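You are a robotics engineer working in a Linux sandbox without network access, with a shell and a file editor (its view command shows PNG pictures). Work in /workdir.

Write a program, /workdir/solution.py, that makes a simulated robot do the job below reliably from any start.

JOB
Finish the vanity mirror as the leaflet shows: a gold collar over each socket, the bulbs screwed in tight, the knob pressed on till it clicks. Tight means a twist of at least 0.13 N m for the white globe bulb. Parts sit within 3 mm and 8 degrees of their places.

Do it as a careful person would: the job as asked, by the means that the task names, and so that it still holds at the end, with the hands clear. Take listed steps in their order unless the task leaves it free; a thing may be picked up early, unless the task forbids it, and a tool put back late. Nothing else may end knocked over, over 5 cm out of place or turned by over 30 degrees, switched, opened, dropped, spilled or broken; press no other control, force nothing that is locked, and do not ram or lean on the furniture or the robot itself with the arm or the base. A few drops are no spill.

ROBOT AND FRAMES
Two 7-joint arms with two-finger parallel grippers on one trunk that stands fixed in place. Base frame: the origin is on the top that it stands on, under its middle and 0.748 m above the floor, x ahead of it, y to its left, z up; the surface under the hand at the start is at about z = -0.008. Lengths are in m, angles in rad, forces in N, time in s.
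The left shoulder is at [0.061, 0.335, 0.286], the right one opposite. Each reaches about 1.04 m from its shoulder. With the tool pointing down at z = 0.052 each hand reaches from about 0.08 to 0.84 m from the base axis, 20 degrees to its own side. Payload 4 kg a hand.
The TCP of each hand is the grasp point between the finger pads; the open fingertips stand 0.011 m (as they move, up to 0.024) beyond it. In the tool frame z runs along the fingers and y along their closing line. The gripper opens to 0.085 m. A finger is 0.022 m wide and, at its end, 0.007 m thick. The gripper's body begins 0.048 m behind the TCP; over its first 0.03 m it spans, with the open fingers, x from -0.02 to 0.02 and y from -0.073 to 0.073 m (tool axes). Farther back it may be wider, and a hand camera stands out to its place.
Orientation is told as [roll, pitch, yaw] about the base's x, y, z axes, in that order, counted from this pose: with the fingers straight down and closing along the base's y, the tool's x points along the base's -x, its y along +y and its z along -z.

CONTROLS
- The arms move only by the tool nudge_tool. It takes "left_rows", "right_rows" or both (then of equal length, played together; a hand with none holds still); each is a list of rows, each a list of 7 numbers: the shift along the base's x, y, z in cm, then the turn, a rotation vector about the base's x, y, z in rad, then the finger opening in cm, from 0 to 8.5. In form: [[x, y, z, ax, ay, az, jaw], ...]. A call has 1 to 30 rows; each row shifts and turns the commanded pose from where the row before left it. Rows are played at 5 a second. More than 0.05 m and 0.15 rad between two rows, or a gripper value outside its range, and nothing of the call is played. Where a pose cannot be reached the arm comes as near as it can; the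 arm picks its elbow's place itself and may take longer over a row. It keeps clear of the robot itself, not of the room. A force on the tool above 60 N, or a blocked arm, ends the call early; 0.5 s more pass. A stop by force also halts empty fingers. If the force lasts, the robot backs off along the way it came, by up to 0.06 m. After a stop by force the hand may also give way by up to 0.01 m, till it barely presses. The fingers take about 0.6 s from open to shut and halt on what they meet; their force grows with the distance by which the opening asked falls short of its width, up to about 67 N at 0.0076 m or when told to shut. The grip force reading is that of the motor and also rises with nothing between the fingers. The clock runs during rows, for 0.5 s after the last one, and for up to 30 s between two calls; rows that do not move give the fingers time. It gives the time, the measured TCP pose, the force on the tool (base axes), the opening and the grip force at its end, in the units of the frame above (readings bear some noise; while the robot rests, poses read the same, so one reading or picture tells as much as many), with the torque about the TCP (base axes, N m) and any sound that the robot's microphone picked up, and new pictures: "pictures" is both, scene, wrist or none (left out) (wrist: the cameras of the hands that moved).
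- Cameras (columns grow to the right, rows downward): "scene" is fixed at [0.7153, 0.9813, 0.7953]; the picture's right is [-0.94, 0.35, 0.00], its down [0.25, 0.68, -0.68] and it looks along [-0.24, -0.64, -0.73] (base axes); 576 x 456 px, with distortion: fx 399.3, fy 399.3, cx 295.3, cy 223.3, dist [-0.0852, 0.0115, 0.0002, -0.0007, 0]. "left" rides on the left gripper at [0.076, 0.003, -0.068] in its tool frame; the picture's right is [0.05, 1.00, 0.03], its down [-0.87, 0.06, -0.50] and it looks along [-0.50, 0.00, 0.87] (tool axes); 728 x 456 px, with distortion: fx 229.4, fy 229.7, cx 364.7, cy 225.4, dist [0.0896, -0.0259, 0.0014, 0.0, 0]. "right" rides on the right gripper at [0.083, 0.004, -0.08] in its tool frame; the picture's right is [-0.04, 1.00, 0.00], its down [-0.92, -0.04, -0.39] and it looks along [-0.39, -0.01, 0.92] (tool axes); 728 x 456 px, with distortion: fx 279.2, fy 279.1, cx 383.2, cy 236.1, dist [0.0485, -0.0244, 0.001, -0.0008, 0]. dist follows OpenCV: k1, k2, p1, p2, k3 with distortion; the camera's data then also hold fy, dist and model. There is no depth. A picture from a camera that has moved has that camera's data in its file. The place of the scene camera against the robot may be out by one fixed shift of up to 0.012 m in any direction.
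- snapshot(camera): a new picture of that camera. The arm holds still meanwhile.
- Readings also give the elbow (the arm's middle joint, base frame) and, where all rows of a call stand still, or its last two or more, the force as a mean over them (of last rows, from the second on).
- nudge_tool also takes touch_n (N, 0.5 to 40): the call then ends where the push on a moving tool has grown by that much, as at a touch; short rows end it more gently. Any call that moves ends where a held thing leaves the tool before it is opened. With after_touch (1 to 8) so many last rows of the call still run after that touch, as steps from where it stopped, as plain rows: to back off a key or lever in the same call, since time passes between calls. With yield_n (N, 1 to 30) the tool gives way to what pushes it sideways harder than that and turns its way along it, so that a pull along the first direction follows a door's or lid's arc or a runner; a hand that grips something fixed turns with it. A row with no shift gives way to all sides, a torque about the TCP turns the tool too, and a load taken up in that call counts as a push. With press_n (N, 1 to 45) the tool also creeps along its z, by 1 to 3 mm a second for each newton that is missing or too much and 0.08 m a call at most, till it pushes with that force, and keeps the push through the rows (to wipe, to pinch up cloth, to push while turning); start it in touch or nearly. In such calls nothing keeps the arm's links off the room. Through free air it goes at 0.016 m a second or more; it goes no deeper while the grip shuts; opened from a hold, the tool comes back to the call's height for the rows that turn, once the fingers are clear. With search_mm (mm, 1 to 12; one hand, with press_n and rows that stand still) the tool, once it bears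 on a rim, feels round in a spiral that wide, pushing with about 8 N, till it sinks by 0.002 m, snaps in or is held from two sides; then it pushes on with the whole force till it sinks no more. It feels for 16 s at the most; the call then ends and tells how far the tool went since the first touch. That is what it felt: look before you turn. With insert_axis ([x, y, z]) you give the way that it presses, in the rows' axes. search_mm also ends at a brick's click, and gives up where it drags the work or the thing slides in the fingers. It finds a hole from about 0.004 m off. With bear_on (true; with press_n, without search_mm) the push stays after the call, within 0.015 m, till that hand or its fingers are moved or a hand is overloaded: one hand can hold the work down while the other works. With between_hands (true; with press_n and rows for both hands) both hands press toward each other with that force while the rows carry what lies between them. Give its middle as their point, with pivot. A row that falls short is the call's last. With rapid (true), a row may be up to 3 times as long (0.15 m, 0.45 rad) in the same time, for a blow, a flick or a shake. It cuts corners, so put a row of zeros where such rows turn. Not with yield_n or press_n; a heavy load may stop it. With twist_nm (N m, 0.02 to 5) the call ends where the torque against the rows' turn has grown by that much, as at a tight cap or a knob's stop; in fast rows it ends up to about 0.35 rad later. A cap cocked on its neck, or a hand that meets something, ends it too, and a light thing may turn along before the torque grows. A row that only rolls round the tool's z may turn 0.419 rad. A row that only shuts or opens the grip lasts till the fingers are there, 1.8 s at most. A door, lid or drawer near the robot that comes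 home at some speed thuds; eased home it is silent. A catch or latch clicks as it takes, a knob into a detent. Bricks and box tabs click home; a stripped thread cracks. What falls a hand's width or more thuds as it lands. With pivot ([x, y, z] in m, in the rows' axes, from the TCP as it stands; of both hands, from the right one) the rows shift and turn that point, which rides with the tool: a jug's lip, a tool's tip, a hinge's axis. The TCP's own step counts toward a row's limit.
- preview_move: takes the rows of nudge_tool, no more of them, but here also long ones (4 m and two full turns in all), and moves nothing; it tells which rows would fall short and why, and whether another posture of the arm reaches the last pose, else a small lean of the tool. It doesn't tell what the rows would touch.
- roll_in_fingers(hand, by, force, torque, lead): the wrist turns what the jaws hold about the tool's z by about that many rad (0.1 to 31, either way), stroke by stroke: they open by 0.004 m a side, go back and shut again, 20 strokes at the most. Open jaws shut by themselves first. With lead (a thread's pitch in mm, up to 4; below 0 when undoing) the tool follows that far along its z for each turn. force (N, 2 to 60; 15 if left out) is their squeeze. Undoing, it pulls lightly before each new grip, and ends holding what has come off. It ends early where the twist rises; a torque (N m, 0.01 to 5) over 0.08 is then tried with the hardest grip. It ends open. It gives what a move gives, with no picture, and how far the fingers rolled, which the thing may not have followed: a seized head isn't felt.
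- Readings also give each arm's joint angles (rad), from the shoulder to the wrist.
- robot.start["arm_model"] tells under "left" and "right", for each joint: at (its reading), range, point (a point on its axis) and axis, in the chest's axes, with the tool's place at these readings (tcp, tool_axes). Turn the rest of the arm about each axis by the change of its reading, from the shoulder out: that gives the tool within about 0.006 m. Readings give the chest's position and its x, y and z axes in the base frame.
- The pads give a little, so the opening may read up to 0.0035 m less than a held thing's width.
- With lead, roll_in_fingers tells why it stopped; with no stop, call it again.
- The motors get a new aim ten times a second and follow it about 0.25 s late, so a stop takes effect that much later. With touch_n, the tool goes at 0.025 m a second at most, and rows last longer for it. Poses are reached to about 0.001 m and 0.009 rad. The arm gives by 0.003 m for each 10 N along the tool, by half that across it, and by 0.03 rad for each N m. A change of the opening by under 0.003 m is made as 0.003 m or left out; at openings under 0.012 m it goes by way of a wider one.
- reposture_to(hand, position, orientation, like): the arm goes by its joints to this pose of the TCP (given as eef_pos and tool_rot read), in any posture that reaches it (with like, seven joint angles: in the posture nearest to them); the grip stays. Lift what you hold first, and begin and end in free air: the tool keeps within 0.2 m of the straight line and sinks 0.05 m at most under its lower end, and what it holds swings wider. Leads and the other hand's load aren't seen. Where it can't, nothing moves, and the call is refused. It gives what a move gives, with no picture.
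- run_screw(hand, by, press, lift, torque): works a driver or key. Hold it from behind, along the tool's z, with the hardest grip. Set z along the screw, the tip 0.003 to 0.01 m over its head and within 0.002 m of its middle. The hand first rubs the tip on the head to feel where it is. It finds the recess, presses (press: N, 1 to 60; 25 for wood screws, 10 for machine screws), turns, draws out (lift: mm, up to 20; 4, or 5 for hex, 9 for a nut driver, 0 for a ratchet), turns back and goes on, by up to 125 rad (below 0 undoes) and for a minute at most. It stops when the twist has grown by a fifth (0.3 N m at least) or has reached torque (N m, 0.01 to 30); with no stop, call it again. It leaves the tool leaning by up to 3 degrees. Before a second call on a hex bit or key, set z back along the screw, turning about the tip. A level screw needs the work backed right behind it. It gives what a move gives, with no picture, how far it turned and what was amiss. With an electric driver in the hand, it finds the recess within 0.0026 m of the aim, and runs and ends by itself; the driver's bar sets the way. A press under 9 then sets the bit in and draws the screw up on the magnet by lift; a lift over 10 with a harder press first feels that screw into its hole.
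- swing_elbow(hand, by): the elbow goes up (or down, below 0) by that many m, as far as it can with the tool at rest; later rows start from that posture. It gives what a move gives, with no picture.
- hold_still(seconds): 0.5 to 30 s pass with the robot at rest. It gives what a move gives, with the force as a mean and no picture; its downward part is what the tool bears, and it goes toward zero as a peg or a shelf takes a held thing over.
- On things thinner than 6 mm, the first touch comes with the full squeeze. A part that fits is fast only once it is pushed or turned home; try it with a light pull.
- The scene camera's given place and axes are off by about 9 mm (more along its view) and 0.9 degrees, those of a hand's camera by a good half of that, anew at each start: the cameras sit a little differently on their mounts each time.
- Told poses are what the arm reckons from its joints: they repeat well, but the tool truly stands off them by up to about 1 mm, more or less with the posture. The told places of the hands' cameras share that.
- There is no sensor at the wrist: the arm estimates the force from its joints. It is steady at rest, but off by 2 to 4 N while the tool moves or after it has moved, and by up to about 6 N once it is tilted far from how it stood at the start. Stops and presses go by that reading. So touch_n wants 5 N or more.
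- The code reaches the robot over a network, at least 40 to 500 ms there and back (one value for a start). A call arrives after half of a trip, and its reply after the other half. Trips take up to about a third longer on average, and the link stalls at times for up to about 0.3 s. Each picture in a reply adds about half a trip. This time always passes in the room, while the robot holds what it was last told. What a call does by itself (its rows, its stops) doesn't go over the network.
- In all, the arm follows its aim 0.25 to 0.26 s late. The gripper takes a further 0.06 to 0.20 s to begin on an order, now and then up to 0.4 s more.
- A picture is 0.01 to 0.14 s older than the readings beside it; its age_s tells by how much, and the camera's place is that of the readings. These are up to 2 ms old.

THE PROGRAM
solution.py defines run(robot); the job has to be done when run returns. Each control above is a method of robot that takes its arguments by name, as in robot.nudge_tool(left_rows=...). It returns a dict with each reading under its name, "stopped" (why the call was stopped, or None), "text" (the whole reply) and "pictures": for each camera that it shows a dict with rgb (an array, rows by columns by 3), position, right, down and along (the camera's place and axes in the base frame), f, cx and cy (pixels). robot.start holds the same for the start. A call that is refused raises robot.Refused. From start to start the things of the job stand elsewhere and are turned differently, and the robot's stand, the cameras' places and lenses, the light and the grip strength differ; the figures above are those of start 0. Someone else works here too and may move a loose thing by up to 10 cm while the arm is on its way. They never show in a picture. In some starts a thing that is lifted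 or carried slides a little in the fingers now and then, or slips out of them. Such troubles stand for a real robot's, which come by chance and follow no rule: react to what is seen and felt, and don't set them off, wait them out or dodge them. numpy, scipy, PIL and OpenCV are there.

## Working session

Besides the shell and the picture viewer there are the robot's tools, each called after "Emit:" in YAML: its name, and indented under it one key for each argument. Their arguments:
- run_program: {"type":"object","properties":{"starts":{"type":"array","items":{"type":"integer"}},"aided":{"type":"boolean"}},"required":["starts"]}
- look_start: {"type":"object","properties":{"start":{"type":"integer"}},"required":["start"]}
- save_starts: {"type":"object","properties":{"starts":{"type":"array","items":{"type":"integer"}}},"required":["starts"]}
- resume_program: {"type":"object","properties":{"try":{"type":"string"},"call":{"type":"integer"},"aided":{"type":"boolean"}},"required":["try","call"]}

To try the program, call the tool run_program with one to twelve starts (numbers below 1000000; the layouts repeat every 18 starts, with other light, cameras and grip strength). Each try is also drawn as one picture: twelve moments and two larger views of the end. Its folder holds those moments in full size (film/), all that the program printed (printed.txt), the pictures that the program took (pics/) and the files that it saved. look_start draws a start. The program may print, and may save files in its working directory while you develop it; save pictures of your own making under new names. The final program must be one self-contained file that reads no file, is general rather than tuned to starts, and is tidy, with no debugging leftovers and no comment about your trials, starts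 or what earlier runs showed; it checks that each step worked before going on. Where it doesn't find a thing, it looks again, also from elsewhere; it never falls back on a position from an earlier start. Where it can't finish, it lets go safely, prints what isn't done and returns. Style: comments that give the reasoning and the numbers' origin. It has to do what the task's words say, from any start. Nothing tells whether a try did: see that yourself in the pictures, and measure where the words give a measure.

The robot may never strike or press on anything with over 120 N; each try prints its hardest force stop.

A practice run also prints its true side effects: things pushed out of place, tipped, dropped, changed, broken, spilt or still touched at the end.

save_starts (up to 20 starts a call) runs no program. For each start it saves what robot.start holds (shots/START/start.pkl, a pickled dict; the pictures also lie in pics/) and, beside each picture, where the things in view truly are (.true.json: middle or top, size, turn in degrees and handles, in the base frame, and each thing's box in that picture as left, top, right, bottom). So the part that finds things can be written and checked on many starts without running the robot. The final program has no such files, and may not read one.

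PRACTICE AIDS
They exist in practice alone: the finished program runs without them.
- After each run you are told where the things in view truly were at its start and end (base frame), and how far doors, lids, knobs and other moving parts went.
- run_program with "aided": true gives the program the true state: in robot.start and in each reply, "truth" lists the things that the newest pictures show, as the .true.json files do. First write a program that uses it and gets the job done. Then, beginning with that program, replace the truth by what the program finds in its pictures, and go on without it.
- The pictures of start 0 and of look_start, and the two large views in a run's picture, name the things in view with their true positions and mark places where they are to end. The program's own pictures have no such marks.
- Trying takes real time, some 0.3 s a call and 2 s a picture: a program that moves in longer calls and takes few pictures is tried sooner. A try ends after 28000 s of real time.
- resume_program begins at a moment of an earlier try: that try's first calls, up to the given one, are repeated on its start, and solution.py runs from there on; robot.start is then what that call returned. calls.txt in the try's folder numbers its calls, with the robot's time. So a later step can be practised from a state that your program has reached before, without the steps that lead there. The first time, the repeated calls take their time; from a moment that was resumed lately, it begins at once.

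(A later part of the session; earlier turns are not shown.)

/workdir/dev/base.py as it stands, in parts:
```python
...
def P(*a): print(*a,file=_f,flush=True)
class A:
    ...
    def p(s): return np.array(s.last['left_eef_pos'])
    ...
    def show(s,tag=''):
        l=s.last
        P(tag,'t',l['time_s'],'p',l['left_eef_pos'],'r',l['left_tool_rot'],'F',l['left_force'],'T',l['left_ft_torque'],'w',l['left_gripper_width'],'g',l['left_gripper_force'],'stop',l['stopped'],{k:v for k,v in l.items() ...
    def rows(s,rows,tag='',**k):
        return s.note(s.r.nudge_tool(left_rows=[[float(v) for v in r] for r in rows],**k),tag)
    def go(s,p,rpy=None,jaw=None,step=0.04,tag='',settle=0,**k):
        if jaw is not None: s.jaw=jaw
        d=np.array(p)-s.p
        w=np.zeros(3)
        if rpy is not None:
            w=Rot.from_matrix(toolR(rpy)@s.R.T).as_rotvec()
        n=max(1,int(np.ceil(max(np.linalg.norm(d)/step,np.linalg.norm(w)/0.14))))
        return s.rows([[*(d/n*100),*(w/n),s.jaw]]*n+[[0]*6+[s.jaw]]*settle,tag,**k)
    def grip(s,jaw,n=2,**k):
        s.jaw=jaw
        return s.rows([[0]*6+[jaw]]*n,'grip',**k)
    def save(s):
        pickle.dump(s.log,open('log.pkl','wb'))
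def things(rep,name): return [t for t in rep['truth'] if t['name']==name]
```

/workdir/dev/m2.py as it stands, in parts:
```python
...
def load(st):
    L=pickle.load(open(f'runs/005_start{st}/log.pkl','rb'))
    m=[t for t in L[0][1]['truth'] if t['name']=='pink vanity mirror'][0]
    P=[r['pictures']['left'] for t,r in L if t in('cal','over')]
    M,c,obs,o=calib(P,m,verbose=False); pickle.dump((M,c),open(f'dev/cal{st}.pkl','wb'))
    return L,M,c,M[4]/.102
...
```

```bash
cd /workdir; cut -c1-700 $(ls -d runs/*/ | tail -1)dbg.txt | sed 's/stop None {}//'
```

```text
go [0.642  0.622  0.0222] t 3.2 p [0.6423, 0.6219, 0.0221] r [0.004, 0.002, -0.749] F [0.3, -1.0, 1.4] T [-0.09, -0.06, -0.04] w 0.0445 g 0.1 
trim t 3.9 p [0.6418, 0.6215, 0.0216] r [-0.005, 0.0, -0.749] F [0.1, -0.9, 1.0] T [0.02, -0.18, -0.07] w 0.0445 g 0.1 
trim t 4.7 p [0.6424, 0.6225, 0.0226] r [0.003, 0.004, -0.748] F [0.6, -0.1, 0.6] T [-0.03, -0.07, -0.08] w 0.0445 g 0.0 
grip t 5.9 p [0.6424, 0.6225, 0.0226] r [0.003, 0.004, -0.748] F [0.6, 0.0, 0.8] T [-0.07, -0.08, -0.09] w 0.0352 g 25.4 
go [0.4137 0.4347 0.0677] t 9.8 p [0.4131, 0.4348, 0.0677] r [0.002, 0.003, -0.75] F [1.1, 0.3, 1.0] T [-0.12, 0.03, -0.02] w 0.0352 g 25.5 
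trim t 10.5 p [0.4145, 0.4344, 0.0673] r [0.0, 0.005, -0.75] F [1.8, 0.1, 1.1] T [-0.06, 0.11, 0.02] w 0.0352 g 24.9 
trim t 11.3 p [0.4133, 0.4349, 0.0683] r [-0.003, -0.007, -0.751] F [1.7, 0.2, 0.3] T [0.03, 0.29, -0.13] w 0.0352 g 24.6 
dn t 12.9 p [0.4137, 0.435, 0.0659] r [-0.003, -0.007, -0.751] F [1.6, 0.7, 0.7] T [0.03, 0.29, 0.02] w 0.0352 g 24.1 
dn t 13.6 p [0.4136, 0.4351, 0.0635] r [-0.005, -0.007, -0.751] F [2.0, 0.1, -0.2] T [-0.03, 0.31, 0.05] w 0.0352 g 25.0 
dn t 14.6 p [0.4136, 0.4351, 0.0616] r [-0.005, -0.007, -0.751] F [1.8, 0.4, -0.7] T [-0.13, 0.31, 0.07] w 0.0352 g 24.5 
dn t 15.4 p [0.4135, 0.4351, 0.0603] r [-0.005, -0.007, -0.751] F [1.9, 0.3, -0.6] T [-0.03, 0.25, 0.05] w 0.0352 g 24.2 
dn t 16.1 p [0.4135, 0.4351, 0.0583] r [-0.005, -0.007, -0.751] F [1.5, 0.4, -0.5] T [-0.09, 0.21, -0.01] w 0.0352 g 24.6 
dn t 16.9 p [0.4141, 0.4352, 0.0559] r [-0.003, -0.007, -0.751] F [1.0, 0.4, -0.3] T [-0.09, -0.01, -0.07] w 0.0352 g 24.1 
dn t 17.7 p [0.4137, 0.4352, 0.0538] r [-0.003, -0.007, -0.751] F [0.6, 0.6, -0.1] T [-0.28, -0.02, -0.11] w 0.0352 g 24.9 
dn t 18.5 p [0.4136, 0.4352, 0.0518] r [-0.005, -0.007, -0.751] F [0.3, 0.5, -0.2] T [-0.18, -0.06, -0.07] w 0.0352 g 24.2 
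dn t 19.2 p [0.4137, 0.4348, 0.0493] r [-0.005, -0.007, -0.751] F [0.2, 0.6, -0.4] T [-0.16, 0.06, -0.03] w 0.0352 g 24.7 
dn t 20.0 p [0.4136, 0.435, 0.0483] r [-0.005, -0.007, -0.751] F [0.5, 0.4, -0.2] T [-0.13, 0.02, -0.06] w 0.0352 g 24.8 
dn t 20.8 p [0.4139, 0.4351, 0.0461] r [-0.003, -0.007, -0.751] F [0.6, 0.3, 0.3] T [-0.08, 0.12, 0.08] w 0.0352 g 24.5 
dn t 21.5 p [0.414, 0.4351, 0.046] r [-0.002, -0.005, -0.75] F [-0.3, -0.3, 5.0] T [-0.02, 0.14, 0.09] w 0.0352 g 24.6 
dn t 22.3 p [0.4142, 0.4351, 0.0459] r [-0.002, -0.007, -0.75] F [-1.9, -0.8, 10.3] T [0.01, 0.09, 0.09] w 0.0352 g 24.8 
[{'name': 'gold bulb collar', 'centre': [0.658, 0.675, 0.004], 'size': [0.035, 0.035, 0.016], 'yaw': -64.0, 'tilt': 0, 'foot_top_z': [-0.004, 0.012]}, {'name': 'gold bulb collar', 'centre': [0.724, 0.599, 0.004], 'size': [0.035, 0.035, 0.016], 'yaw': 96.0, 'tilt': 0, 'foot_top_z': [-0.004, 0.012]}, {'name': 'gold bulb collar', 'centre': [0.757, 0.564, 0.004], 'size': [0.035, 0.035, 0.016], 'yaw': -8.0, 'tilt': 0, 'foot_top_z': [-0.004, 0.012]}, {'name': 'gold bulb collar', 'centre': [0.414, 0.435, 0.028], 'size': [0.035, 0.035, 0.016], 'yaw': 144.0, 'tilt': 0, 'foot_top_z': [0.02, 0.036]}, {'name': 'gold bulb collar', 'centre': [0.675, 0.584, 0.004], 'size': [0.035, 0.035, 0.016], 'yaw': 72.
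go [0.601  0.666  0.0242] t 28.1 p [0.6022, 0.667, 0.0259] r [0.002, -0.005, -0.752] F [1.0, 0.4, 1.1] T [-0.15, 0.08, -0.26] w 0.034 g 0.0 
trim t 29.0 p [0.6005, 0.6659, 0.0235] r [-0.002, 0.002, -0.752] F [0.5, 0.2, 1.4] T [-0.11, 0.17, -0.26] w 0.034 g 0.0 
trim t 29.8 p [0.6007, 0.6656, 0.0242] r [-0.004, 0.004, -0.752] F [0.5, 0.1, 1.0] T [-0.11, 0.18, -0.14] w 0.034 g 0.1 
grip t 31.5 p [0.6008, 0.6651, 0.0241] r [-0.002, -0.002, -0.747] F [0.4, 0.0, 0.0] T [-0.05, 0.1, -0.16] w 0.0236 g 39.2 
go [0.4819 0.5084 0.0628] t 36.3 p [0.4818, 0.5079, 0.0629] r [-0.003, 0.004, -0.747] F [1.2, 1.0, 0.4] T [-0.36, 0.39, -0.09] w 0.0236 g 39.0 
trim t 37.1 p [0.4816, 0.508, 0.0628] r [0.009, -0.002, -0.747] F [1.1, 1.2, 0.7] T [-0.35, 0.3, -0.13] w 0.0236 g 38.9 
trim t 37.8 p [0.4823, 0.509, 0.0631] r [-0.002, 0.003, -0.756] F [1.2, 0.8, 0.3] T [-0.3, 0.18, -0.19] w 0.0236 g 39.3 
dn t 39.5 p [0.483, 0.5086, 0.062] r [-0.002, 0.003, -0.756] F [1.5, 0.5, 0.5] T [-0.18, 0.2, -0.2] w 0.0236 g 39.4 
dn t 40.3 p [0.4829, 0.5086, 0.0607] r [-0.004, 0.003, -0.756] F [1.3, 0.3, 0.4] T [-0.14, 0.16, -0.17] w 0.0236 g 39.8 
dn t 41.0 p [0.4828, 0.5087, 0.0596] r [-0.004, 0.003, -0.756] F [1.4, 0.5, 0.2] T [-0.22, 0.27, -0.04] w 0.0236 g 39.0 
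dn t 41.8 p [0.4828, 0.5085, 0.0587] r [-0.004, 0.003, -0.756] F [1.2, 0.4, 0.1] T [-0.2, 0.16, -0.1] w 0.0236 g 39.1 
dn t 42.6 p [0.4828, 0.5086, 0.0584] r [-0.004, 0.003, -0.756] F [0.5, 0.0, 1.7] T [-0.22, 0.16, -0.21] w 0.0236 g 38.7 
dn t 43.3 p [0.4828, 0.5086, 0.0584] r [-0.004, 0.003, -0.756] F [0.6, 0.2, 2.8] T [-0.23, 0.17, -0.22] w 0.0236 g 39.3 
dn t 44.1 p [0.4828, 0.5086, 0.0584] r [-0.004, 0.003, -0.756] F [0.1, 0.0, 4.9] T [-0.24, 0.2, -0.22] w 0.0236 g 39.5 
dn t 44.9 p [0.4828, 0.5086, 0.0583] r [-0.004, 0.003, -0.756] F [-0.6, -0.4, 7.0] T [-0.22, 0.2, -0.21] w 0.0236 g 39.3 
dn t 45.6 p [0.4828, 0.5086, 0.0583] r [-0.004, 0.003, -0.756] F [-1.2, -0.6, 9.1] T [-0.24, 0.23, -0.21] w 0.0236 g 39.2 
dn t 46.5 p [0.4828, 0.5086, 0.0583] r [-0.004, 0.003, -0.756] F [-1.7, -0.8, 11.0] T [-0.25, 0.26, -0.21] w 0.0236 g 39.7 
dn t 47.3 p [0.4828, 0.5087, 0.0583] r [-0.004, 0.003, -0.756] F [-2.3, -1.0, 13.1] T [-0.26, 0.28, -0.23] w 0.0236 g 39.3 
dn t 48.0 p [0.4828, 0.5087, 0.0583] r [-0.004, 0.003, -0.756] F [-2.9, -1.4, 15.2] T [-0.25, 0.29, -0.2] w 0.0236 g 39.9 
dn t 48.8 p [0.4828, 0.5087, 0.0582] r [-0.004, 0.003, -0.756] F [-3.3, -1.6, 17.2] T [-0.25, 0.32, -0.22] w 0.0236 g 39.4 
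dn t 49.6 p [0.4828, 0.5087, 0.0582] r [-0.004, 0.003, -0.754] F [-4.0, -1.8, 19.3] T [-0.28, 0.33, -0.21] w 0.0236 g 39.1 
dn t 50.3 p [0.4827, 0.5089, 0.0578] r [-0.004, 0.003, -0.754] F [-4.4, -2.0, 21.2] T [-0.3, 0.36, -0.22] w 0.0236 g 39.0 
dn t 51.1 p [0.483, 0.5088, 0.0575] r [-0.004, 0.001, -0.756] F [-4.5, -2.4, 22.3] T [-0.29, 0.37, -0.15] w 0.0236 g 39.6 
dn t 51.9 p [0.483, 0.5088, 0.0573] r [-0.004, 0.001, -0.756] F [-3.3, -2.6, 22.8] T [-0.32, 0.37, -0.16] w 0.0236 g 39.3 
dn t 52.6 p [0.4835, 0.5081, 0.0566] r [-0.002, 0.001, -0.756] F [-3.5, -2.7, 24.1] T [-0.38, 0.38, -0.17] w 0.0236 g 40.3 
dn t 53.4 p [0.4836, 0.5082, 0.0566] r [-0.003, 0.001, -0.756] F [-3.8, -2.9, 25.0] T [-0.33, 0.44, -0.16] w 0.0236 g 40.4 
dn t 54.2 p [0.4836, 0.5082, 0.0565] r [-0.003, 0.001, -0.756] F [-4.3, -3.2, 26.7] T [-0.34, 0.43, -0.17] w 0.0236 g 40.2 
dn t 54.9 p [0.4838, 0.5081, 0.0562] r [-0.003, 0.001, -0.756] F [-4.8, -3.2, 28.5] T [-0.4, 0.43, -0.17] w 0.0236 g 40.6 
dn t 55.7 p [0.4843, 0.5079, 0.0547] r [-0.003, 0.001, -0.756] F [-4.5, -3.9, 28.8] T [-0.39, 0.48, -0.12] w 0.0236 g 40.4 
dn t 56.5 p [0.4843, 0.5077, 0.0544] r [-0.002, -0.001, -0.756] F [-3.3, -4.0, 28.5] T [-0.4, 0.45, -0.12] w 0.0236 g 40.1 
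dn t 57.2 p [0.4831, 0.5085, 0.0491] r [0.0, -0.001, -0.756] F [-2.8, -1.9, 20.5] T [-0.3, 0.21, 0.03] w 0.0236 g 39.6 
dn t 58.0 p [0.4832, 0.5085, 0.049] r [0.0, -0.001, -0.756] F [-3.4, -2.2, 22.6] T [-0.29, 0.21, 0.04] w 0.0236 g 39.7 
dn t 58.8 p [0.4832, 0.5085, 0.0486] r [0.0, -0.001, -0.754] F [-3.6, -2.2, 23.6] T [-0.31, 0.26, 0.04] w 0.0236 g 40.4 
dn t 59.5 p [0.4832, 0.5089, 0.0444] r [0.0, -0.001, -0.754] F [-2.8, -0.6, 15.5] T [-0.33, 0.06, 0.15] w 0.0236 g 39.6 
dn t 60.3 p [0.4832, 0.5089, 0.0443] r [0.002, -0.002, -0.754] F [-2.6, -0.3, 17.1] T [-0.34, 0.1, 0.16] w 0.0236 g 39.4 
dn t 61.1 p [0.4833, 0.509, 0.0443] r [0.002, -0.002, -0.754] F [-3.1, -0.5, 19.4] T [-0.32, 0.11, 0.14] w 0.0232 g 39.0 
dn t 61.8 p [0.4834, 0.509, 0.0443] r [0.002, -0.002, -0.754] F [-3.9, -1.0, 21.5] T [-0.31, 0.16, 0.14] w 0.0232 g 38.0 
up t 62.6 p [0.4833, 0.5089, 0.0446] r [0.002, 0.0, -0.754] F [0.9, 0.8, 5.5] T [-0.24, 0.02, 0.13] w 0.0232 g 38.6 
[{'name': 'black dimmer knob', 'centre': [0.482, 0.509, 0.032], 'size': [0.024, 0.024, 0.017], 'yaw': 87.0, 'tilt': 0, 'foot_top_z': [0.023, 0.04]}]
go [0.362  0.304  0.0476] t 68.1 p [0.362, 0.3034, 0.0475] r [-0.007, 0.004, -0.752] F [-0.2, 0.5, -0.1] T [-0.14, -0.08, 0.16] w 0.05 g 0.0 
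trim t 69.0 p [0.3624, 0.3049, 0.0477] r [-0.002, -0.005, -0.752] F [0.3, 1.0, 0.8] T [-0.29, -0.03, 0.11] w 0.05 g 0.1 
trim t 69.7 p [0.3614, 0.3034, 0.0476] r [0.0, 0.002, -0.746] F [0.2, 1.0, 0.7] T [-0.17, -0.02, 0.04] w 0.05 g 0.1 
grip t 70.9 p [0.3614, 0.3032, 0.0479] r [0.0, 0.002, -0.746] F [0.1, 1.2, 1.0] T [-0.17, -0.03, 0.02] w 0.0388 g 26.5 
go [0.4137 0.4347 0.0909] t 74.4 p [0.4141, 0.4342, 0.0908] r [0.0, -0.002, -0.745] F [0.2, 0.4, -0.2] T [-0.24, -0.1, -0.06] w 0.0388 g 26.4 
trim t 75.2 p [0.4143, 0.435, 0.091] r [0.0, -0.002, -0.754] F [0.5, -0.6, -0.1] T [-0.1, -0.04, -0.06] w 0.0388 g 26.0 
trim t 75.9 p [0.4135, 0.4347, 0.0909] r [0.0, 0.0, -0.756] F [-0.1, -0.4, -0.1] T [-0.05, 0.0, -0.07] w 0.0388 g 25.4 
dn t 77.5 p [0.4131, 0.4347, 0.0898] r [0.0, 0.0, -0.754] F [0.0, -0.5, 0.3] T [-0.06, 0.05, -0.06] w 0.0388 g 25.8 
dn t 78.3 p [0.4131, 0.4346, 0.0888] r [0.0, -0.002, -0.754] F [0.0, 0.0, 0.2] T [-0.16, 0.12, -0.02] w 0.0388 g 25.8 
dn t 79.1 p [0.413, 0.4346, 0.0864] r [0.0, 0.0, -0.754] F [-0.7, -0.4, 0.1] T [-0.14, -0.09, 0.04] w 0.0388 g 26.3 
dn t 79.8 p [0.4127, 0.4343, 0.0852] r [0.0, -0.002, -0.754] F [-0.9, -0.2, -0.2] T [-0.12, -0.16, 0.06] w 0.0388 g 26.0 
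dn t 80.6 p [0.4132, 0.4345, 0.084] r [0.0, -0.002, -0.754] F [-1.3, -0.7, -0.1] T [0.0, -0.19, 0.17] w 0.0388 g 25.6 
dn t 81.4 p [0.4134, 0.4345, 0.0829] r [0.002, -0.002, -0.754] F [-0.9, -0.9, -0.2] T [0.03, -0.22, 0.1] w 0.0388 g 25.5 
dn t 82.2 p [0.4131, 0.4347, 0.0805] r [-0.002, 0.0, -0.754] F [-1.1, 0.3, -2.2] T [0.01, -0.05, -0.06] w 0.0388 g 25.7 
dn t 82.9 p [0.4131, 0.4347, 0.0804] r [-0.002, 0.0, -0.754] F [-1.8, 0.1, 2.3] T [-0.02, -0.01, -0.04] w 0.0388 g 26.3 
dn t 83.7 p [0.4131, 0.4347, 0.0804] r [-0.002, -0.002, -0.754] F [-2.5, -0.2, 4.5] T [0.01, -0.03, -0.05] w 0.0388 g 25.8 
dn t 84.5 p [0.4131, 0.4347, 0.0804] r [-0.003, -0.002, -0.756] F [-3.4, -0.4, 9.3] T [-0.01, 0.03, -0.07] w 0.0388 g 26.4 
[{'name': 'white globe bulb', 'centre': [0.316, 0.368, 0.028], 'size': [0.039, 0.039, 0.061], 'yaw': 157.0, 'tilt': 0, 'foot_top_z': [-0.002, 0.059]}, {'name': 'white globe bulb', 'centre': [0.413, 0.435, 0.06], 'size': [0.039, 0.039, 0.061], 'yaw': 78.0, 'tilt': 0, 'foot_top_z': [0.03, 0.091]}, {'name': 'white globe bulb', 'centre': [0.408, 0.241, 0.028], 'size': [0.039, 0.039, 0.061], 'yaw': 38.0, 'tilt': 0, 'foot_top_z': [-0.002, 0.059]}, {'name': 'white globe bulb', 'centre': [0.263, 0.329, 0.028], 'size': [0.039, 0.039, 0.061], 'yaw': -88.0, 'tilt': 0, 'foot_top_z': [-0.002, 0.059]}, {'name': 'white globe bulb', 'centre': [0.31, 0.266, 0.028], 'size': [0.039, 0.039, 0.061], 'yaw': 144.0
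roll t 153.0 p [0.4118, 0.4352, 0.0746] r [-0.002, -0.003, 0.113] F [0.7, 0.3, 0.2] T [-0.07, 0.08, -0.09] w 0.0547 g 0.2 stop None {'fingers rolled': 17.977, 'strokes': 6}
[{'name': 'pink vanity mirror', 'centre': [0.543, 0.442, 0.015], 'size': [0.255, 0.236, 0.045], 'yaw': -137.0, 'tilt': 0, 'foot_top_z': [-0.008, 0.038]}, {'name': 'gold bulb collar', 'centre': [0.412, 0.435, 0.028], 'size': [0.035, 0.035, 0.016], 'yaw': 144.0, 'tilt': 0, 'foot_top_z': [0.02, 0.036]}, {'name': 'white globe bulb', 'centre': [0.413, 0.435, 0.053], 'size': [0.039, 0.039, 0.061], 'yaw': 128.0, 'tilt': 0, 'foot_top_z': [0.022, 0.083]}]
roll t 177.1 p [0.4118, 0.4354, 0.0748] r [-0.007, 0.0, 2.182] F [0.1, 0.6, -0.1] T [-0.09, 0.08, 0.05] w 0.0547 g 0.1 stop the twist at the wrist rose to the torque asked for {'fingers rolled': 0.75, 'strokes': 3}
[{'name': 'pink vanity mirror', 'centre': [0.543, 0.433, 0.015], 'size': [0.255, 0.236, 0.045], 'yaw': -141.0, 'tilt': 0, 'foot_top_z': [-0.008, 0.038]}, {'name': 'gold bulb collar', 'centre': [0.412, 0.434, 0.028], 'size': [0.035, 0.035, 0.016], 'yaw': 140.0, 'tilt': 0, 'foot_top_z': [0.02, 0.036]}, {'name': 'white globe bulb', 'centre': [0.413, 0.434, 0.052], 'size': [0.039, 0.039, 0.061], 'yaw': 65.0, 'tilt': 0, 'foot_top_z': [0.022, 0.083]}]
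```

```bash
cd /workdir; python3 -c "
import pickle,numpy as np
L=pickle.load(open('runs/006_start0/log.pkl','rb'))
for i,(t,r) in enumerate(L):
    x=[l for l in r['text'].split('\n') if not l.startswith(('left_','right_','chest','time','left joints'))]
    if x: print(i,x)
"; sed -n '60,68p;88,100p' runs/006_start0/calls.txt | tr '\n' ';'
python3 - <<'EOF'
import pickle
M,c=pickle.load(open('/workdir/dev/cal0.pkl','rb'))
open('/workdir/dev/e4.py','w').write(f"M=np.array({M.tolist()})\n"+'''
def run(robot):
    a=A(robot); k=M[4]/.102; th=M[3]; ex=np.array([np.cos(th),np.sin(th),0]); ey=np.array([-np.sin(th),np.cos(th),0])
    table=M[2]-.0445*k
    Y=[0,0,-.75]
    def at(p,z): return np.array([p[0],p[1],z])
    S=M[:3]+(.102*ex-.085*ey)*k; K=M[:3]-.092*k*ey
    def tr(): P('    ',[(t['name'][:5],t['centre'],t['yaw'],t['tilt']) for t in a.last['truth'] if t['name']=='pink vanity mirror' or 'globe' in t['name'] and np.hypot(*(t['centre']-S)[:2])<.02])
    try:
        p0=a.p
        a.grip(5.0); a.go(at(S,.13),Y,pictures='wrist'); tr()
        a.go(at(K,.13),Y,jaw=0.0); a.go(at(K,.069),Y); a.show()
        for i in range(20):
            a.rows([[0,0,-.2,0,0,0,a.jaw]]); a.show('dn')
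            if a.last['left_force'][2]>40: break
        a.go(at(K,.13),Y,pictures='wrist'); P(things(a.last,'black dimmer knob'))
        a.go(at(S,.13),Y,jaw=5)
        z=p0[2]
        for s in range(3):
            a.go(at(p0,z),[0,0,0.0]) if s==0 else a.rows([[0,0,0,0,0,0.4,5.0]]*12)
            a.show('back'); a.grip(3.4)
            a.rows([[0,0,-.28*.4/6.283,0,0,-0.4,3.4]]*12,pictures='wrist'); a.show('turn'); tr(); P(a.last['left_joint angles'])
            a.grip(5.0)
        a.rows([[0,0,0,0,0,0.4,5.0]]*12); a.grip(3.4)
        for i in range(36):
            d=0.4 if i<6 else 0.1
            a.rows([[0,0,-.28*d/6.283,0,0,-d,3.4]],pictures='wrist'); a.show('turn'); tr()
    finally:
        a.save()
''')
EOF
cat dev/base.py dev/e4.py > solution.py
```

```text
93 ['fingers rolled: 17.977', 'strokes: 6']
95 ['fingers rolled: 0.75', 'strokes: 3', 'stopped: the twist at the wrist rose to the torque asked for']
60 56.5 s nudge_tool;61 57.2 s nudge_tool;62 58.0 s nudge_tool;63 58.8 s nudge_tool;64 59.5 s nudge_tool;65 60.3 s nudge_tool;66 61.1 s nudge_tool;67 61.8 s nudge_tool;68 62.6 s nudge_tool;88 82.2 s nudge_tool;89 82.9 s nudge_tool;90 83.7 s nudge_tool;91 84.5 s nudge_tool;92 85.2 s nudge_tool;93 153.0 s roll_in_fingers;94 153.8 s nudge_tool;95 177.1 s roll_in_fingers;96 177.8 s nudge_tool;97 179.0 s nudge_tool;
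```

Emit:
resume_program:
  try: "runs/006_start0"
  call: 90
  aided: true

```text
start 0: the program ran to its end; ended at 171 s after 70 calls; force stops 0; side effects: vanity bulb2 is still touched; picture: runs/007_start0/film.png
truly, at the start (base frame, m): pink vanity mirror middle [0.544, 0.443, 0.015], turned -136.0 degrees; gold bulb collar middle [0.658, 0.675, 0.004], turned -64.0 degrees; gold bulb collar middle [0.724, 0.599, 0.004], turned 96.0 degrees; gold bulb collar middle [0.757, 0.564, 0.004], turned -8.0 degrees; gold bulb collar middle [0.642, 0.622, 0.004], turned 139.0 degrees; gold bulb collar middle [0.675, 0.584, 0.004], turned 72.0 degrees; gold bulb collar middle [0.716, 0.529, 0.004], turned -154.0 degrees; white globe bulb middle [0.316, 0.368, 0.028], turned 157.0 degrees; white globe bulb middle [0.362, 0.304, 0.028], turned 79.0 degrees; white globe bulb middle [0.409, 0.241, 0.028], turned 38.0 degrees; white globe bulb middle [0.264, 0.329, 0.028], turned -88.0 degrees; white globe bulb middle [0.31, 0.266, 0.028], turned 144.0 degrees; white globe bulb middle [0.356, 0.202, 0.028], turned -105.0 degrees; black dimmer knob middle [0.601, 0.666, 0.004], turned 90.0 degrees; grey bulb tray middle [0.336, 0.285, 0.003], turned -144.0 degrees; blue collar tray middle [0.685, 0.616, -0.001], turned -134.0 degrees
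truly, at the end (base frame, m): pink vanity mirror middle [0.519, 0.358, 0.015], turned -177.0 degrees; gold bulb collar middle [0.658, 0.675, 0.004], turned -64.0 degrees; gold bulb collar middle [0.724, 0.599, 0.004], turned 96.0 degrees; gold bulb collar middle [0.757, 0.564, 0.004], turned -8.0 degrees; gold bulb collar middle [0.414, 0.435, 0.029], turned 104.0 degrees; gold bulb collar middle [0.675, 0.584, 0.004], turned 72.0 degrees; gold bulb collar middle [0.716, 0.529, 0.004], turned -154.0 degrees; white globe bulb middle [0.289, 0.362, 0.028], turned 149.0 degrees; white globe bulb middle [0.414, 0.435, 0.053], turned 23.0 degrees; white globe bulb middle [0.365, 0.225, 0.028], turned 31.0 degrees; white globe bulb middle [0.232, 0.331, 0.028], turned -95.0 degrees; white globe bulb middle [0.27, 0.262, 0.028], turned 137.0 degrees; white globe bulb middle [0.309, 0.193, 0.028], turned -112.0 degrees; black dimmer knob middle [0.514, 0.448, 0.031], turned 47.0 degrees; grey bulb tray middle [0.298, 0.278, 0.003], turned -151.0 degrees; blue collar tray middle [0.685, 0.616, -0.001], turned -134.0 degrees
```

```bash
cd /workdir; cut -c1-400 $(ls -d runs/*/ | tail -1)dbg.txt | sed 's/stop None {}//' | tr -d "'" | awk '/^     /{printf "%s",$0;next}{printf "\n%s",$0}' | sed 's/, /,/g'
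```

```text
     [(pink ,[0.543,0.444,0.015],-136.0,0),(white,[0.413,0.435,0.061],78.0,0)]
 t 89.2 p [0.4819,0.5084,0.0688] r [-0.002,-0.002,-0.747] F [0.0,0.9,0.0] T [-0.14,0.1,-0.03] w 0.0 g 47.2 
dn t 90.0 p [0.4819,0.5085,0.0674] r [0.0,-0.003,-0.745] F [0.8,1.1,0.5] T [-0.24,0.17,0.03] w 0.0 g 47.2 
dn t 90.8 p [0.482,0.5085,0.0651] r [0.0,-0.003,-0.745] F [0.8,1.1,1.1] T [-0.18,0.08,-0.03] w 0.0 g 47.0 
dn t 91.5 p [0.4826,0.5086,0.0642] r [0.0,-0.003,-0.745] F [1.1,1.0,1.6] T [-0.19,0.16,0.0] w 0.0 g 57.2 
dn t 92.3 p [0.4829,0.5088,0.0641] r [0.0,-0.003,-0.745] F [0.4,0.8,5.3] T [-0.21,0.19,0.0] w 0.0 g 57.1 
dn t 93.1 p [0.4829,0.5088,0.0641] r [0.0,-0.003,-0.745] F [-1.1,0.1,9.4] T [-0.19,0.24,0.0] w 0.0 g 56.7 
dn t 93.8 p [0.4829,0.5089,0.064] r [0.0,-0.003,-0.745] F [-2.3,-0.5,13.8] T [-0.22,0.27,-0.01] w 0.0 g 57.0 
dn t 94.6 p [0.483,0.5089,0.0639] r [0.0,-0.003,-0.745] F [-3.5,-0.9,17.8] T [-0.25,0.31,-0.01] w 0.0 g 56.7 
dn t 95.4 p [0.483,0.509,0.0638] r [0.0,-0.003,-0.745] F [-4.5,-1.4,21.9] T [-0.25,0.35,0.01] w 0.0 g 56.8 
dn t 96.1 p [0.483,0.5091,0.0636] r [0.003,-0.005,-0.745] F [-3.5,-1.3,25.4] T [-0.22,0.28,-0.01] w 0.0 g 56.9 
dn t 96.9 p [0.4831,0.5092,0.0635] r [0.004,-0.007,-0.745] F [-4.3,-1.8,29.0] T [-0.21,0.33,0.0] w 0.0 g 56.2 
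dn t 97.7 p [0.4831,0.5091,0.0628] r [0.001,-0.005,-0.745] F [-5.8,-2.6,32.2] T [-0.17,0.34,-0.03] w 0.0 g 56.7 stop None {heard: snap}
dn t 98.4 p [0.4831,0.5092,0.0628] r [0.002,-0.007,-0.745] F [-6.5,-3.1,35.9] T [-0.17,0.36,-0.02] w 0.0 g 57.0 
dn t 99.2 p [0.4831,0.5092,0.0627] r [0.004,-0.007,-0.745] F [-7.7,-3.6,40.0] T [-0.19,0.39,-0.03] w 0.0 g 56.6 
dn t 100.0 p [0.4832,0.5092,0.0627] r [0.004,-0.007,-0.745] F [-8.7,-4.1,44.0] T [-0.17,0.43,-0.04] w 0.0 g 57.1 
[{name: black dimmer knob,centre: [0.481,0.509,0.03],size: [0.024,0.024,0.017],yaw: 87.0,tilt: 0,foot_top_z: [0.022,0.039]}]
back t 103.9 p [0.4138,0.4349,0.08] r [0.0,0.002,0.005] F [-0.3,0.4,0.2] T [-0.01,0.04,0.04] w 0.0503 g 0.0 
turn t 109.3 p [0.4135,0.4342,0.0789] r [-0.001,-0.005,1.48] F [-0.8,-0.8,2.5] T [-0.28,0.08,-0.02] w 0.0388 g 25.4      [(pink ,[0.544,0.443,0.015],-136.0,0),(white,[0.414,0.435,0.058],162.0,0)]
[-1.009,0.836,-1.122,2.059,0.993,0.93,0.981]
back t 115.2 p [0.4129,0.4352,0.0779] r [-0.002,-0.002,0.002] F [1.2,-0.4,0.1] T [-0.11,0.18,-0.06] w 0.05 g 0.0 
turn t 121.2 p [0.4139,0.4334,0.076] r [-0.002,-0.002,1.485] F [-1.0,0.3,0.2] T [-0.06,-0.01,0.01] w 0.0388 g 25.8      [(pink ,[0.544,0.443,0.015],-136.0,0),(white,[0.414,0.435,0.056],-113.0,0)]
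[-1.04,0.913,-1.213,2.061,1.07,1.009,0.906]
back t 127.1 p [0.4132,0.4349,0.0757] r [0.0,-0.002,0.004] F [0.5,1.9,-0.2] T [-0.47,0.07,-0.08] w 0.05 g 0.1 
turn t 132.5 p [0.4124,0.435,0.0736] r [-0.002,-0.005,1.482] F [-2.3,-0.3,3.1] T [-0.09,0.0,0.01] w 0.0388 g 26.2      [(pink ,[0.542,0.444,0.015],-137.0,0),(white,[0.412,0.436,0.054],-28.0,0)]
[-1.018,0.864,-1.141,2.066,1.03,0.944,0.949]
turn t 140.0 p [0.4128,0.4348,0.0726] r [-0.002,0.0,-0.401] F [-0.1,1.4,1.0] T [-0.21,0.21,-0.11] w 0.0384 g 25.7      [(pink ,[0.543,0.443,0.015],-137.0,0),(white,[0.413,0.435,0.054],-51.0,0)]
turn t 140.9 p [0.4128,0.4349,0.0724] r [-0.002,0.001,-0.799] F [-0.1,2.7,0.5] T [-0.24,-0.02,-0.04] w 0.0384 g 25.9      [(pink ,[0.543,0.443,0.015],-137.0,0),(white,[0.413,0.435,0.054],-74.0,0)]
turn t 141.9 p [0.4128,0.435,0.0722] r [-0.002,-0.003,-1.202] F [0.8,1.5,1.3] T [-0.25,-0.03,-0.01] w 0.0384 g 25.9      [(pink ,[0.543,0.443,0.015],-137.0,0),(white,[0.413,0.435,0.054],-97.0,0)]
turn t 142.8 p [0.4129,0.4349,0.0722] r [-0.002,-0.002,-1.6] F [-0.1,1.4,0.8] T [-0.36,0.02,-0.09] w 0.0384 g 26.0      [(pink ,[0.543,0.443,0.015],-137.0,0),(white,[0.413,0.435,0.053],-120.0,0)]
turn t 143.7 p [0.413,0.4348,0.072] r [-0.002,0.0,-1.998] F [0.8,0.9,0.8] T [-0.2,0.28,-0.05] w 0.0384 g 26.2      [(pink ,[0.543,0.443,0.015],-137.0,0),(white,[0.413,0.435,0.053],-143.0,0)]
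turn t 144.6 p [0.4128,0.4346,0.0717] r [-0.004,-0.002,-2.398] F [1.4,0.4,0.4] T [-0.2,0.24,0.01] w 0.0384 g 26.1      [(pink ,[0.542,0.443,0.015],-137.0,0),(white,[0.412,0.435,0.053],-166.0,0)]
turn t 145.4 p [0.4128,0.4345,0.0717] r [-0.003,0.0,-2.499] F [0.9,0.7,0.9] T [-0.35,0.2,0.0] w 0.0384 g 25.9      [(pink ,[0.542,0.443,0.015],-137.0,0),(white,[0.412,0.435,0.053],-171.0,0)]
turn t 146.2 p [0.4126,0.4347,0.0716] r [-0.003,0.0,-2.602] F [1.1,-0.1,0.8] T [-0.19,0.14,0.14] w 0.0384 g 25.9      [(pink ,[0.542,0.443,0.015],-137.0,0),(white,[0.412,0.435,0.053],-177.0,0)]
turn t 147.0 p [0.4126,0.4347,0.0716] r [-0.003,0.0,-2.697] F [0.6,0.5,0.3] T [-0.16,0.04,0.07] w 0.0384 g 25.4      [(pink ,[0.542,0.443,0.015],-137.0,0),(white,[0.412,0.435,0.053],177.0,0)]
turn t 148.6 p [0.4131,0.4349,0.0716] r [-0.003,0.0,-2.798] F [-0.5,0.6,-0.4] T [-0.14,0.13,0.01] w 0.0384 g 26.5      [(pink ,[0.543,0.443,0.015],-137.0,0),(white,[0.413,0.435,0.053],172.0,0)]
turn t 149.4 p [0.4134,0.4345,0.0713] r [-0.003,0.0,-2.901] F [-0.8,-0.1,-0.2] T [-0.17,0.11,-0.06] w 0.0384 g 25.9      [(pink ,[0.543,0.443,0.015],-137.0,0),(white,[0.413,0.435,0.053],166.0,0)]
turn t 150.2 p [0.4134,0.4345,0.0713] r [-0.004,0.0,-2.998] F [-0.4,0.8,0.0] T [-0.36,0.03,-0.07] w 0.0384 g 26.0      [(pink ,[0.543,0.443,0.015],-137.0,0),(white,[0.413,0.435,0.053],160.0,0)]
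turn t 151.8 p [0.4133,0.4345,0.0712] r [-0.004,0.0,-3.1] F [0.4,1.3,0.5] T [-0.38,0.03,-0.02] w 0.0384 g 25.7      [(pink ,[0.543,0.443,0.015],-137.0,0),(white,[0.413,0.435,0.053],154.0,0)]
turn t 152.6 p [0.413,0.4346,0.0718] r [-0.004,-0.003,3.082] F [0.4,0.7,0.5] T [-0.05,0.01,-0.13] w 0.0384 g 25.6      [(pink ,[0.543,0.443,0.015],-137.0,0),(white,[0.413,0.435,0.053],148.0,0)]
turn t 153.4 p [0.4138,0.4344,0.0715] r [-0.003,-0.003,2.988] F [-0.1,1.3,1.0] T [-0.27,0.03,-0.15] w 0.0384 g 25.8      [(pink ,[0.543,0.443,0.015],-137.0,0),(white,[0.413,0.435,0.053],143.0,0)]
turn t 154.2 p [0.4138,0.4343,0.0712] r [-0.002,-0.002,2.884] F [0.4,0.7,1.5] T [-0.18,0.24,-0.12] w 0.0384 g 25.5      [(pink ,[0.544,0.443,0.015],-137.0,0),(white,[0.413,0.435,0.053],137.0,0)]
turn t 155.0 p [0.4135,0.4344,0.0713] r [-0.002,-0.002,2.786] F [-0.1,0.9,-0.1] T [-0.13,-0.03,-0.07] w 0.0384 g 25.9      [(pink ,[0.543,0.443,0.015],-137.0,0),(white,[0.413,0.435,0.053],131.0,0)]
turn t 155.8 p [0.4135,0.4345,0.0714] r [-0.002,-0.001,2.683] F [0.4,0.5,-0.7] T [-0.34,0.0,-0.21] w 0.0384 g 25.4      [(pink ,[0.543,0.443,0.015],-137.0,0),(white,[0.413,0.435,0.053],126.0,0)]
turn t 156.6 p [0.4134,0.4345,0.0713] r [-0.001,-0.002,2.581] F [0.0,0.6,-0.7] T [-0.09,-0.01,-0.12] w 0.0384 g 25.6      [(pink ,[0.543,0.443,0.015],-137.0,0),(white,[0.413,0.435,0.053],120.0,0)]
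turn t 157.4 p [0.4133,0.4342,0.0714] r [-0.002,-0.002,2.487] F [0.9,0.5,-1.1] T [-0.19,-0.02,-0.09] w 0.0384 g 25.5      [(pink ,[0.543,0.443,0.015],-137.0,0),(white,[0.413,0.435,0.053],114.0,0)]
turn t 158.2 p [0.4133,0.4344,0.0714] r [0.0,-0.002,2.384] F [0.8,0.2,-1.1] T [-0.33,0.08,-0.06] w 0.0384 g 25.6      [(pink ,[0.543,0.443,0.015],-137.0,0),(white,[0.413,0.435,0.053],108.0,0)]
turn t 159.0 p [0.413,0.4341,0.0717] r [0.0,-0.002,2.286] F [1.0,0.1,0.4] T [-0.06,0.17,-0.02] w 0.0384 g 25.5      [(pink ,[0.543,0.442,0.015],-137.0,0),(white,[0.413,0.434,0.053],103.0,0)]
turn t 159.8 p [0.4131,0.4345,0.0714] r [0.0,-0.002,2.185] F [-0.1,0.2,-0.1] T [-0.09,0.0,-0.02] w 0.0384 g 25.7      [(pink ,[0.543,0.443,0.015],-137.0,0),(white,[0.413,0.435,0.053],97.0,0)]
turn t 160.6 p [0.4136,0.4344,0.0712] r [0.0,-0.002,2.086] F [-1.3,0.7,0.0] T [-0.11,-0.13,-0.08] w 0.0384 g 26.0      [(pink ,[0.543,0.443,0.015],-137.0,0),(white,[0.413,0.435,0.053],91.0,0)]
turn t 161.4 p [0.414,0.4341,0.0716] r [0.0,-0.002,1.99] F [-0.7,1.1,-0.2] T [-0.11,-0.16,0.04] w 0.0384 g 26.1      [(pink ,[0.544,0.442,0.015],-137.0,0),(white,[0.414,0.434,0.053],86.0,0)]
turn t 162.2 p [0.4139,0.4347,0.0718] r [0.0,-0.002,1.885] F [-0.3,0.7,-0.7] T [-0.05,-0.12,-0.14] w 0.0384 g 25.9      [(pink ,[0.544,0.442,0.015],-137.0,0),(white,[0.414,0.435,0.053],80.0,0)]
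turn t 163.1 p [0.4138,0.4352,0.0715] r [0.0,-0.001,1.79] F [1.6,0.7,-0.1] T [-0.15,0.14,0.0] w 0.0384 g 25.4      [(pink ,[0.544,0.443,0.015],-137.0,0),(white,[0.414,0.435,0.053],74.0,0)]
turn t 163.9 p [0.4138,0.4351,0.0722] r [0.002,-0.003,1.688] F [1.7,0.5,-0.5] T [-0.23,0.16,-0.11] w 0.0384 g 26.1      [(pink ,[0.544,0.437,0.016],-139.0,0),(white,[0.413,0.435,0.054],69.0,0)]
turn t 164.7 p [0.4136,0.4351,0.0716] r [0.0,-0.003,1.585] F [0.3,1.0,-0.2] T [-0.16,-0.05,0.07] w 0.0384 g 25.2      [(pink ,[0.544,0.435,0.015],-140.0,0),(white,[0.413,0.435,0.053],63.0,0)]
turn t 165.6 p [0.4134,0.4346,0.0714] r [0.0,-0.004,1.491] F [1.2,0.9,-0.6] T [-0.26,0.17,-0.04] w 0.0384 g 25.5      [(pink ,[0.543,0.43,0.015],-143.0,0),(white,[0.413,0.435,0.053],57.0,0)]
turn t 166.4 p [0.4136,0.4347,0.0719] r [0.002,-0.005,1.389] F [-0.3,0.3,-0.8] T [-0.02,-0.04,0.12] w 0.0384 g 25.7      [(pink ,[0.542,0.417,0.016],-148.0,0),(white,[0.413,0.435,0.053],52.0,0)]
turn t 167.2 p [0.4136,0.4348,0.0717] r [0.0,-0.004,1.283] F [-0.4,0.4,0.5] T [-0.18,0.08,-0.02] w 0.0384 g 25.6      [(pink ,[0.54,0.403,0.015],-154.0,0),(white,[0.413,0.435,0.053],45.0,0)]
turn t 168.1 p [0.4139,0.4351,0.0717] r [0.002,-0.003,1.19] F [-0.6,0.8,0.3] T [-0.24,-0.18,0.1] w 0.0384 g 26.1      [(pink ,[0.537,0.392,0.016],-160.0,0),(white,[0.414,0.435,0.053],40.0,0)]
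turn t 168.9 p [0.4135,0.4342,0.0714] r [0.0,-0.003,1.085] F [0.4,1.6,0.7] T [-0.17,-0.1,-0.03] w 0.0384 g 25.2      [(pink ,[0.531,0.378,0.015],-166.0,0),(white,[0.413,0.434,0.053],34.0,0)]
turn t 169.7 p [0.4137,0.435,0.0719] r [0.002,-0.005,0.988] F [1.9,1.5,0.4] T [-0.17,-0.03,-0.03] w 0.0384 g 25.3      [(pink ,[0.525,0.368,0.016],-171.0,0),(white,[0.414,0.435,0.053],29.0,0)]
turn t 170.5 p [0.4141,0.4345,0.0717] r [0.0,-0.003,0.896] F [2.1,1.7,0.7] T [-0.16,0.16,0.15] w 0.0384 g 25.0      [(pink ,[0.519,0.358,0.015],-177.0,0),(white,[0.414,0.435,0.053],23.0,0)]
```

```bash
cd /workdir; grep -n -E "15[89]\.|16[0-3]\." runs/007_start0/calls.txt | tr '\n' ';'
python3 - <<'EOF'
import pickle
M,c=pickle.load(open('/workdir/dev/cal0.pkl','rb'))
open('/workdir/dev/e5.py','w').write(f"M=np.array({M.tolist()})\n"+'''
def run(robot):
    a=A(robot); S=a.p
    def tr(): 
        T=[t for t in a.last['truth'] if t['name']=='pink vanity mirror' or 'globe' in t['name'] and np.hypot(*(t['centre']-S)[:2])<.02]
        l=a.last
        P(l['left_eef_pos'],l['left_tool_rot'][2],l['left_force'],'Tz',l['left_ft_torque'][2],'g',l['left_gripper_force'],'M',T[0]['centre'],T[0]['yaw'],'rel',(T[1]['yaw']-T[0]['yaw'])%360,'slip',round((T[1]['yaw']-np.degrees(l['left_tool_rot'][2]))%360),l.get('heard'),l['stopped'])
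    try:
        a.grip(2.8)
        for i in range(3):
            a.rows([[0,0,0,0,0,0.1,2.8]]*10,pictures='wrist'); tr()
            a.rows([[0,0,0,0,0,-0.05,2.8]]*20,pictures='wrist',twist_nm=[.05,.1,.15][i]); tr()
        a.go(a.p,[0,0,1.9]); 
        for i in range(12):
            a.rows([[0,0,-.15,0,0,0,2.8]])
            if a.last['left_force'][2]>18: break
        for i in range(40):
            d=0.035
            a.rows([[0,0,0,0,0,-d,2.8]],pictures='wrist'); tr()
    finally:
        a.save()
''')
EOF
cat dev/base.py dev/e5.py > solution.py
```

```text
145:145 158.2 s nudge_tool;146:146 159.0 s nudge_tool;147:147 159.8 s nudge_tool;148:148 160.6 s nudge_tool;149:149 161.4 s nudge_tool;150:150 162.2 s nudge_tool;151:151 163.1 s nudge_tool;152:152 163.9 s nudge_tool;
```

Emit:
resume_program:
  try: "runs/007_start0"
  call: 148
  aided: true

```text
start 0: the program ran to its end; ended at 221 s after 55 calls; force stops 0; side effects: vanity bulb2 is still touched; wash basket is still touched; picture: runs/008_start0/film.png
truly, at the start (base frame, m): pink vanity mirror middle [0.544, 0.443, 0.015], turned -136.0 degrees; gold bulb collar middle [0.658, 0.675, 0.004], turned -64.0 degrees; gold bulb collar middle [0.724, 0.599, 0.004], turned 96.0 degrees; gold bulb collar middle [0.757, 0.564, 0.004], turned -8.0 degrees; gold bulb collar middle [0.642, 0.622, 0.004], turned 139.0 degrees; gold bulb collar middle [0.675, 0.584, 0.004], turned 72.0 degrees; gold bulb collar middle [0.716, 0.529, 0.004], turned -154.0 degrees; white globe bulb middle [0.316, 0.368, 0.028], turned 157.0 degrees; white globe bulb middle [0.362, 0.304, 0.028], turned 79.0 degrees; white globe bulb middle [0.409, 0.241, 0.028], turned 38.0 degrees; white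 globe bulb middle [0.264, 0.329, 0.028], turned -88.0 degrees; white globe bulb middle [0.31, 0.266, 0.028], turned 144.0 degrees; white globe bulb middle [0.356, 0.202, 0.028], turned -105.0 degrees; black dimmer knob middle [0.601, 0.666, 0.004], turned 90.0 degrees; grey bulb tray middle [0.336, 0.285, 0.003], turned -144.0 degrees; blue collar tray middle [0.685, 0.616, -0.001], turned -134.0 degrees
truly, at the end (base frame, m): pink vanity mirror middle [0.498, 0.334, 0.015], turned 167.0 degrees; gold bulb collar middle [0.658, 0.675, 0.004], turned -64.0 degrees; gold bulb collar middle [0.724, 0.599, 0.004], turned 96.0 degrees; gold bulb collar middle [0.757, 0.564, 0.004], turned -8.0 degrees; gold bulb collar middle [0.418, 0.437, 0.028], turned 88.0 degrees; gold bulb collar middle [0.675, 0.584, 0.004], turned 72.0 degrees; gold bulb collar middle [0.716, 0.529, 0.004], turned -154.0 degrees; white globe bulb middle [0.208, 0.341, 0.028], turned 165.0 degrees; white globe bulb middle [0.418, 0.437, 0.052], turned 7.0 degrees; white globe bulb middle [0.318, 0.229, 0.028], turned 46.0 degrees; white globe bulb middle [0.162, 0.296, 0.028], turned -80.0 degrees; white globe bulb middle [0.217, 0.24, 0.028], turned 152.0 degrees; white globe bulb middle [0.272, 0.184, 0.028], turned -96.0 degrees; black dimmer knob middle [0.517, 0.422, 0.03], turned 31.0 degrees; grey bulb tray middle [0.24, 0.263, 0.003], turned -136.0 degrees; blue collar tray middle [0.685, 0.616, -0.001], turned -134.0 degrees
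```

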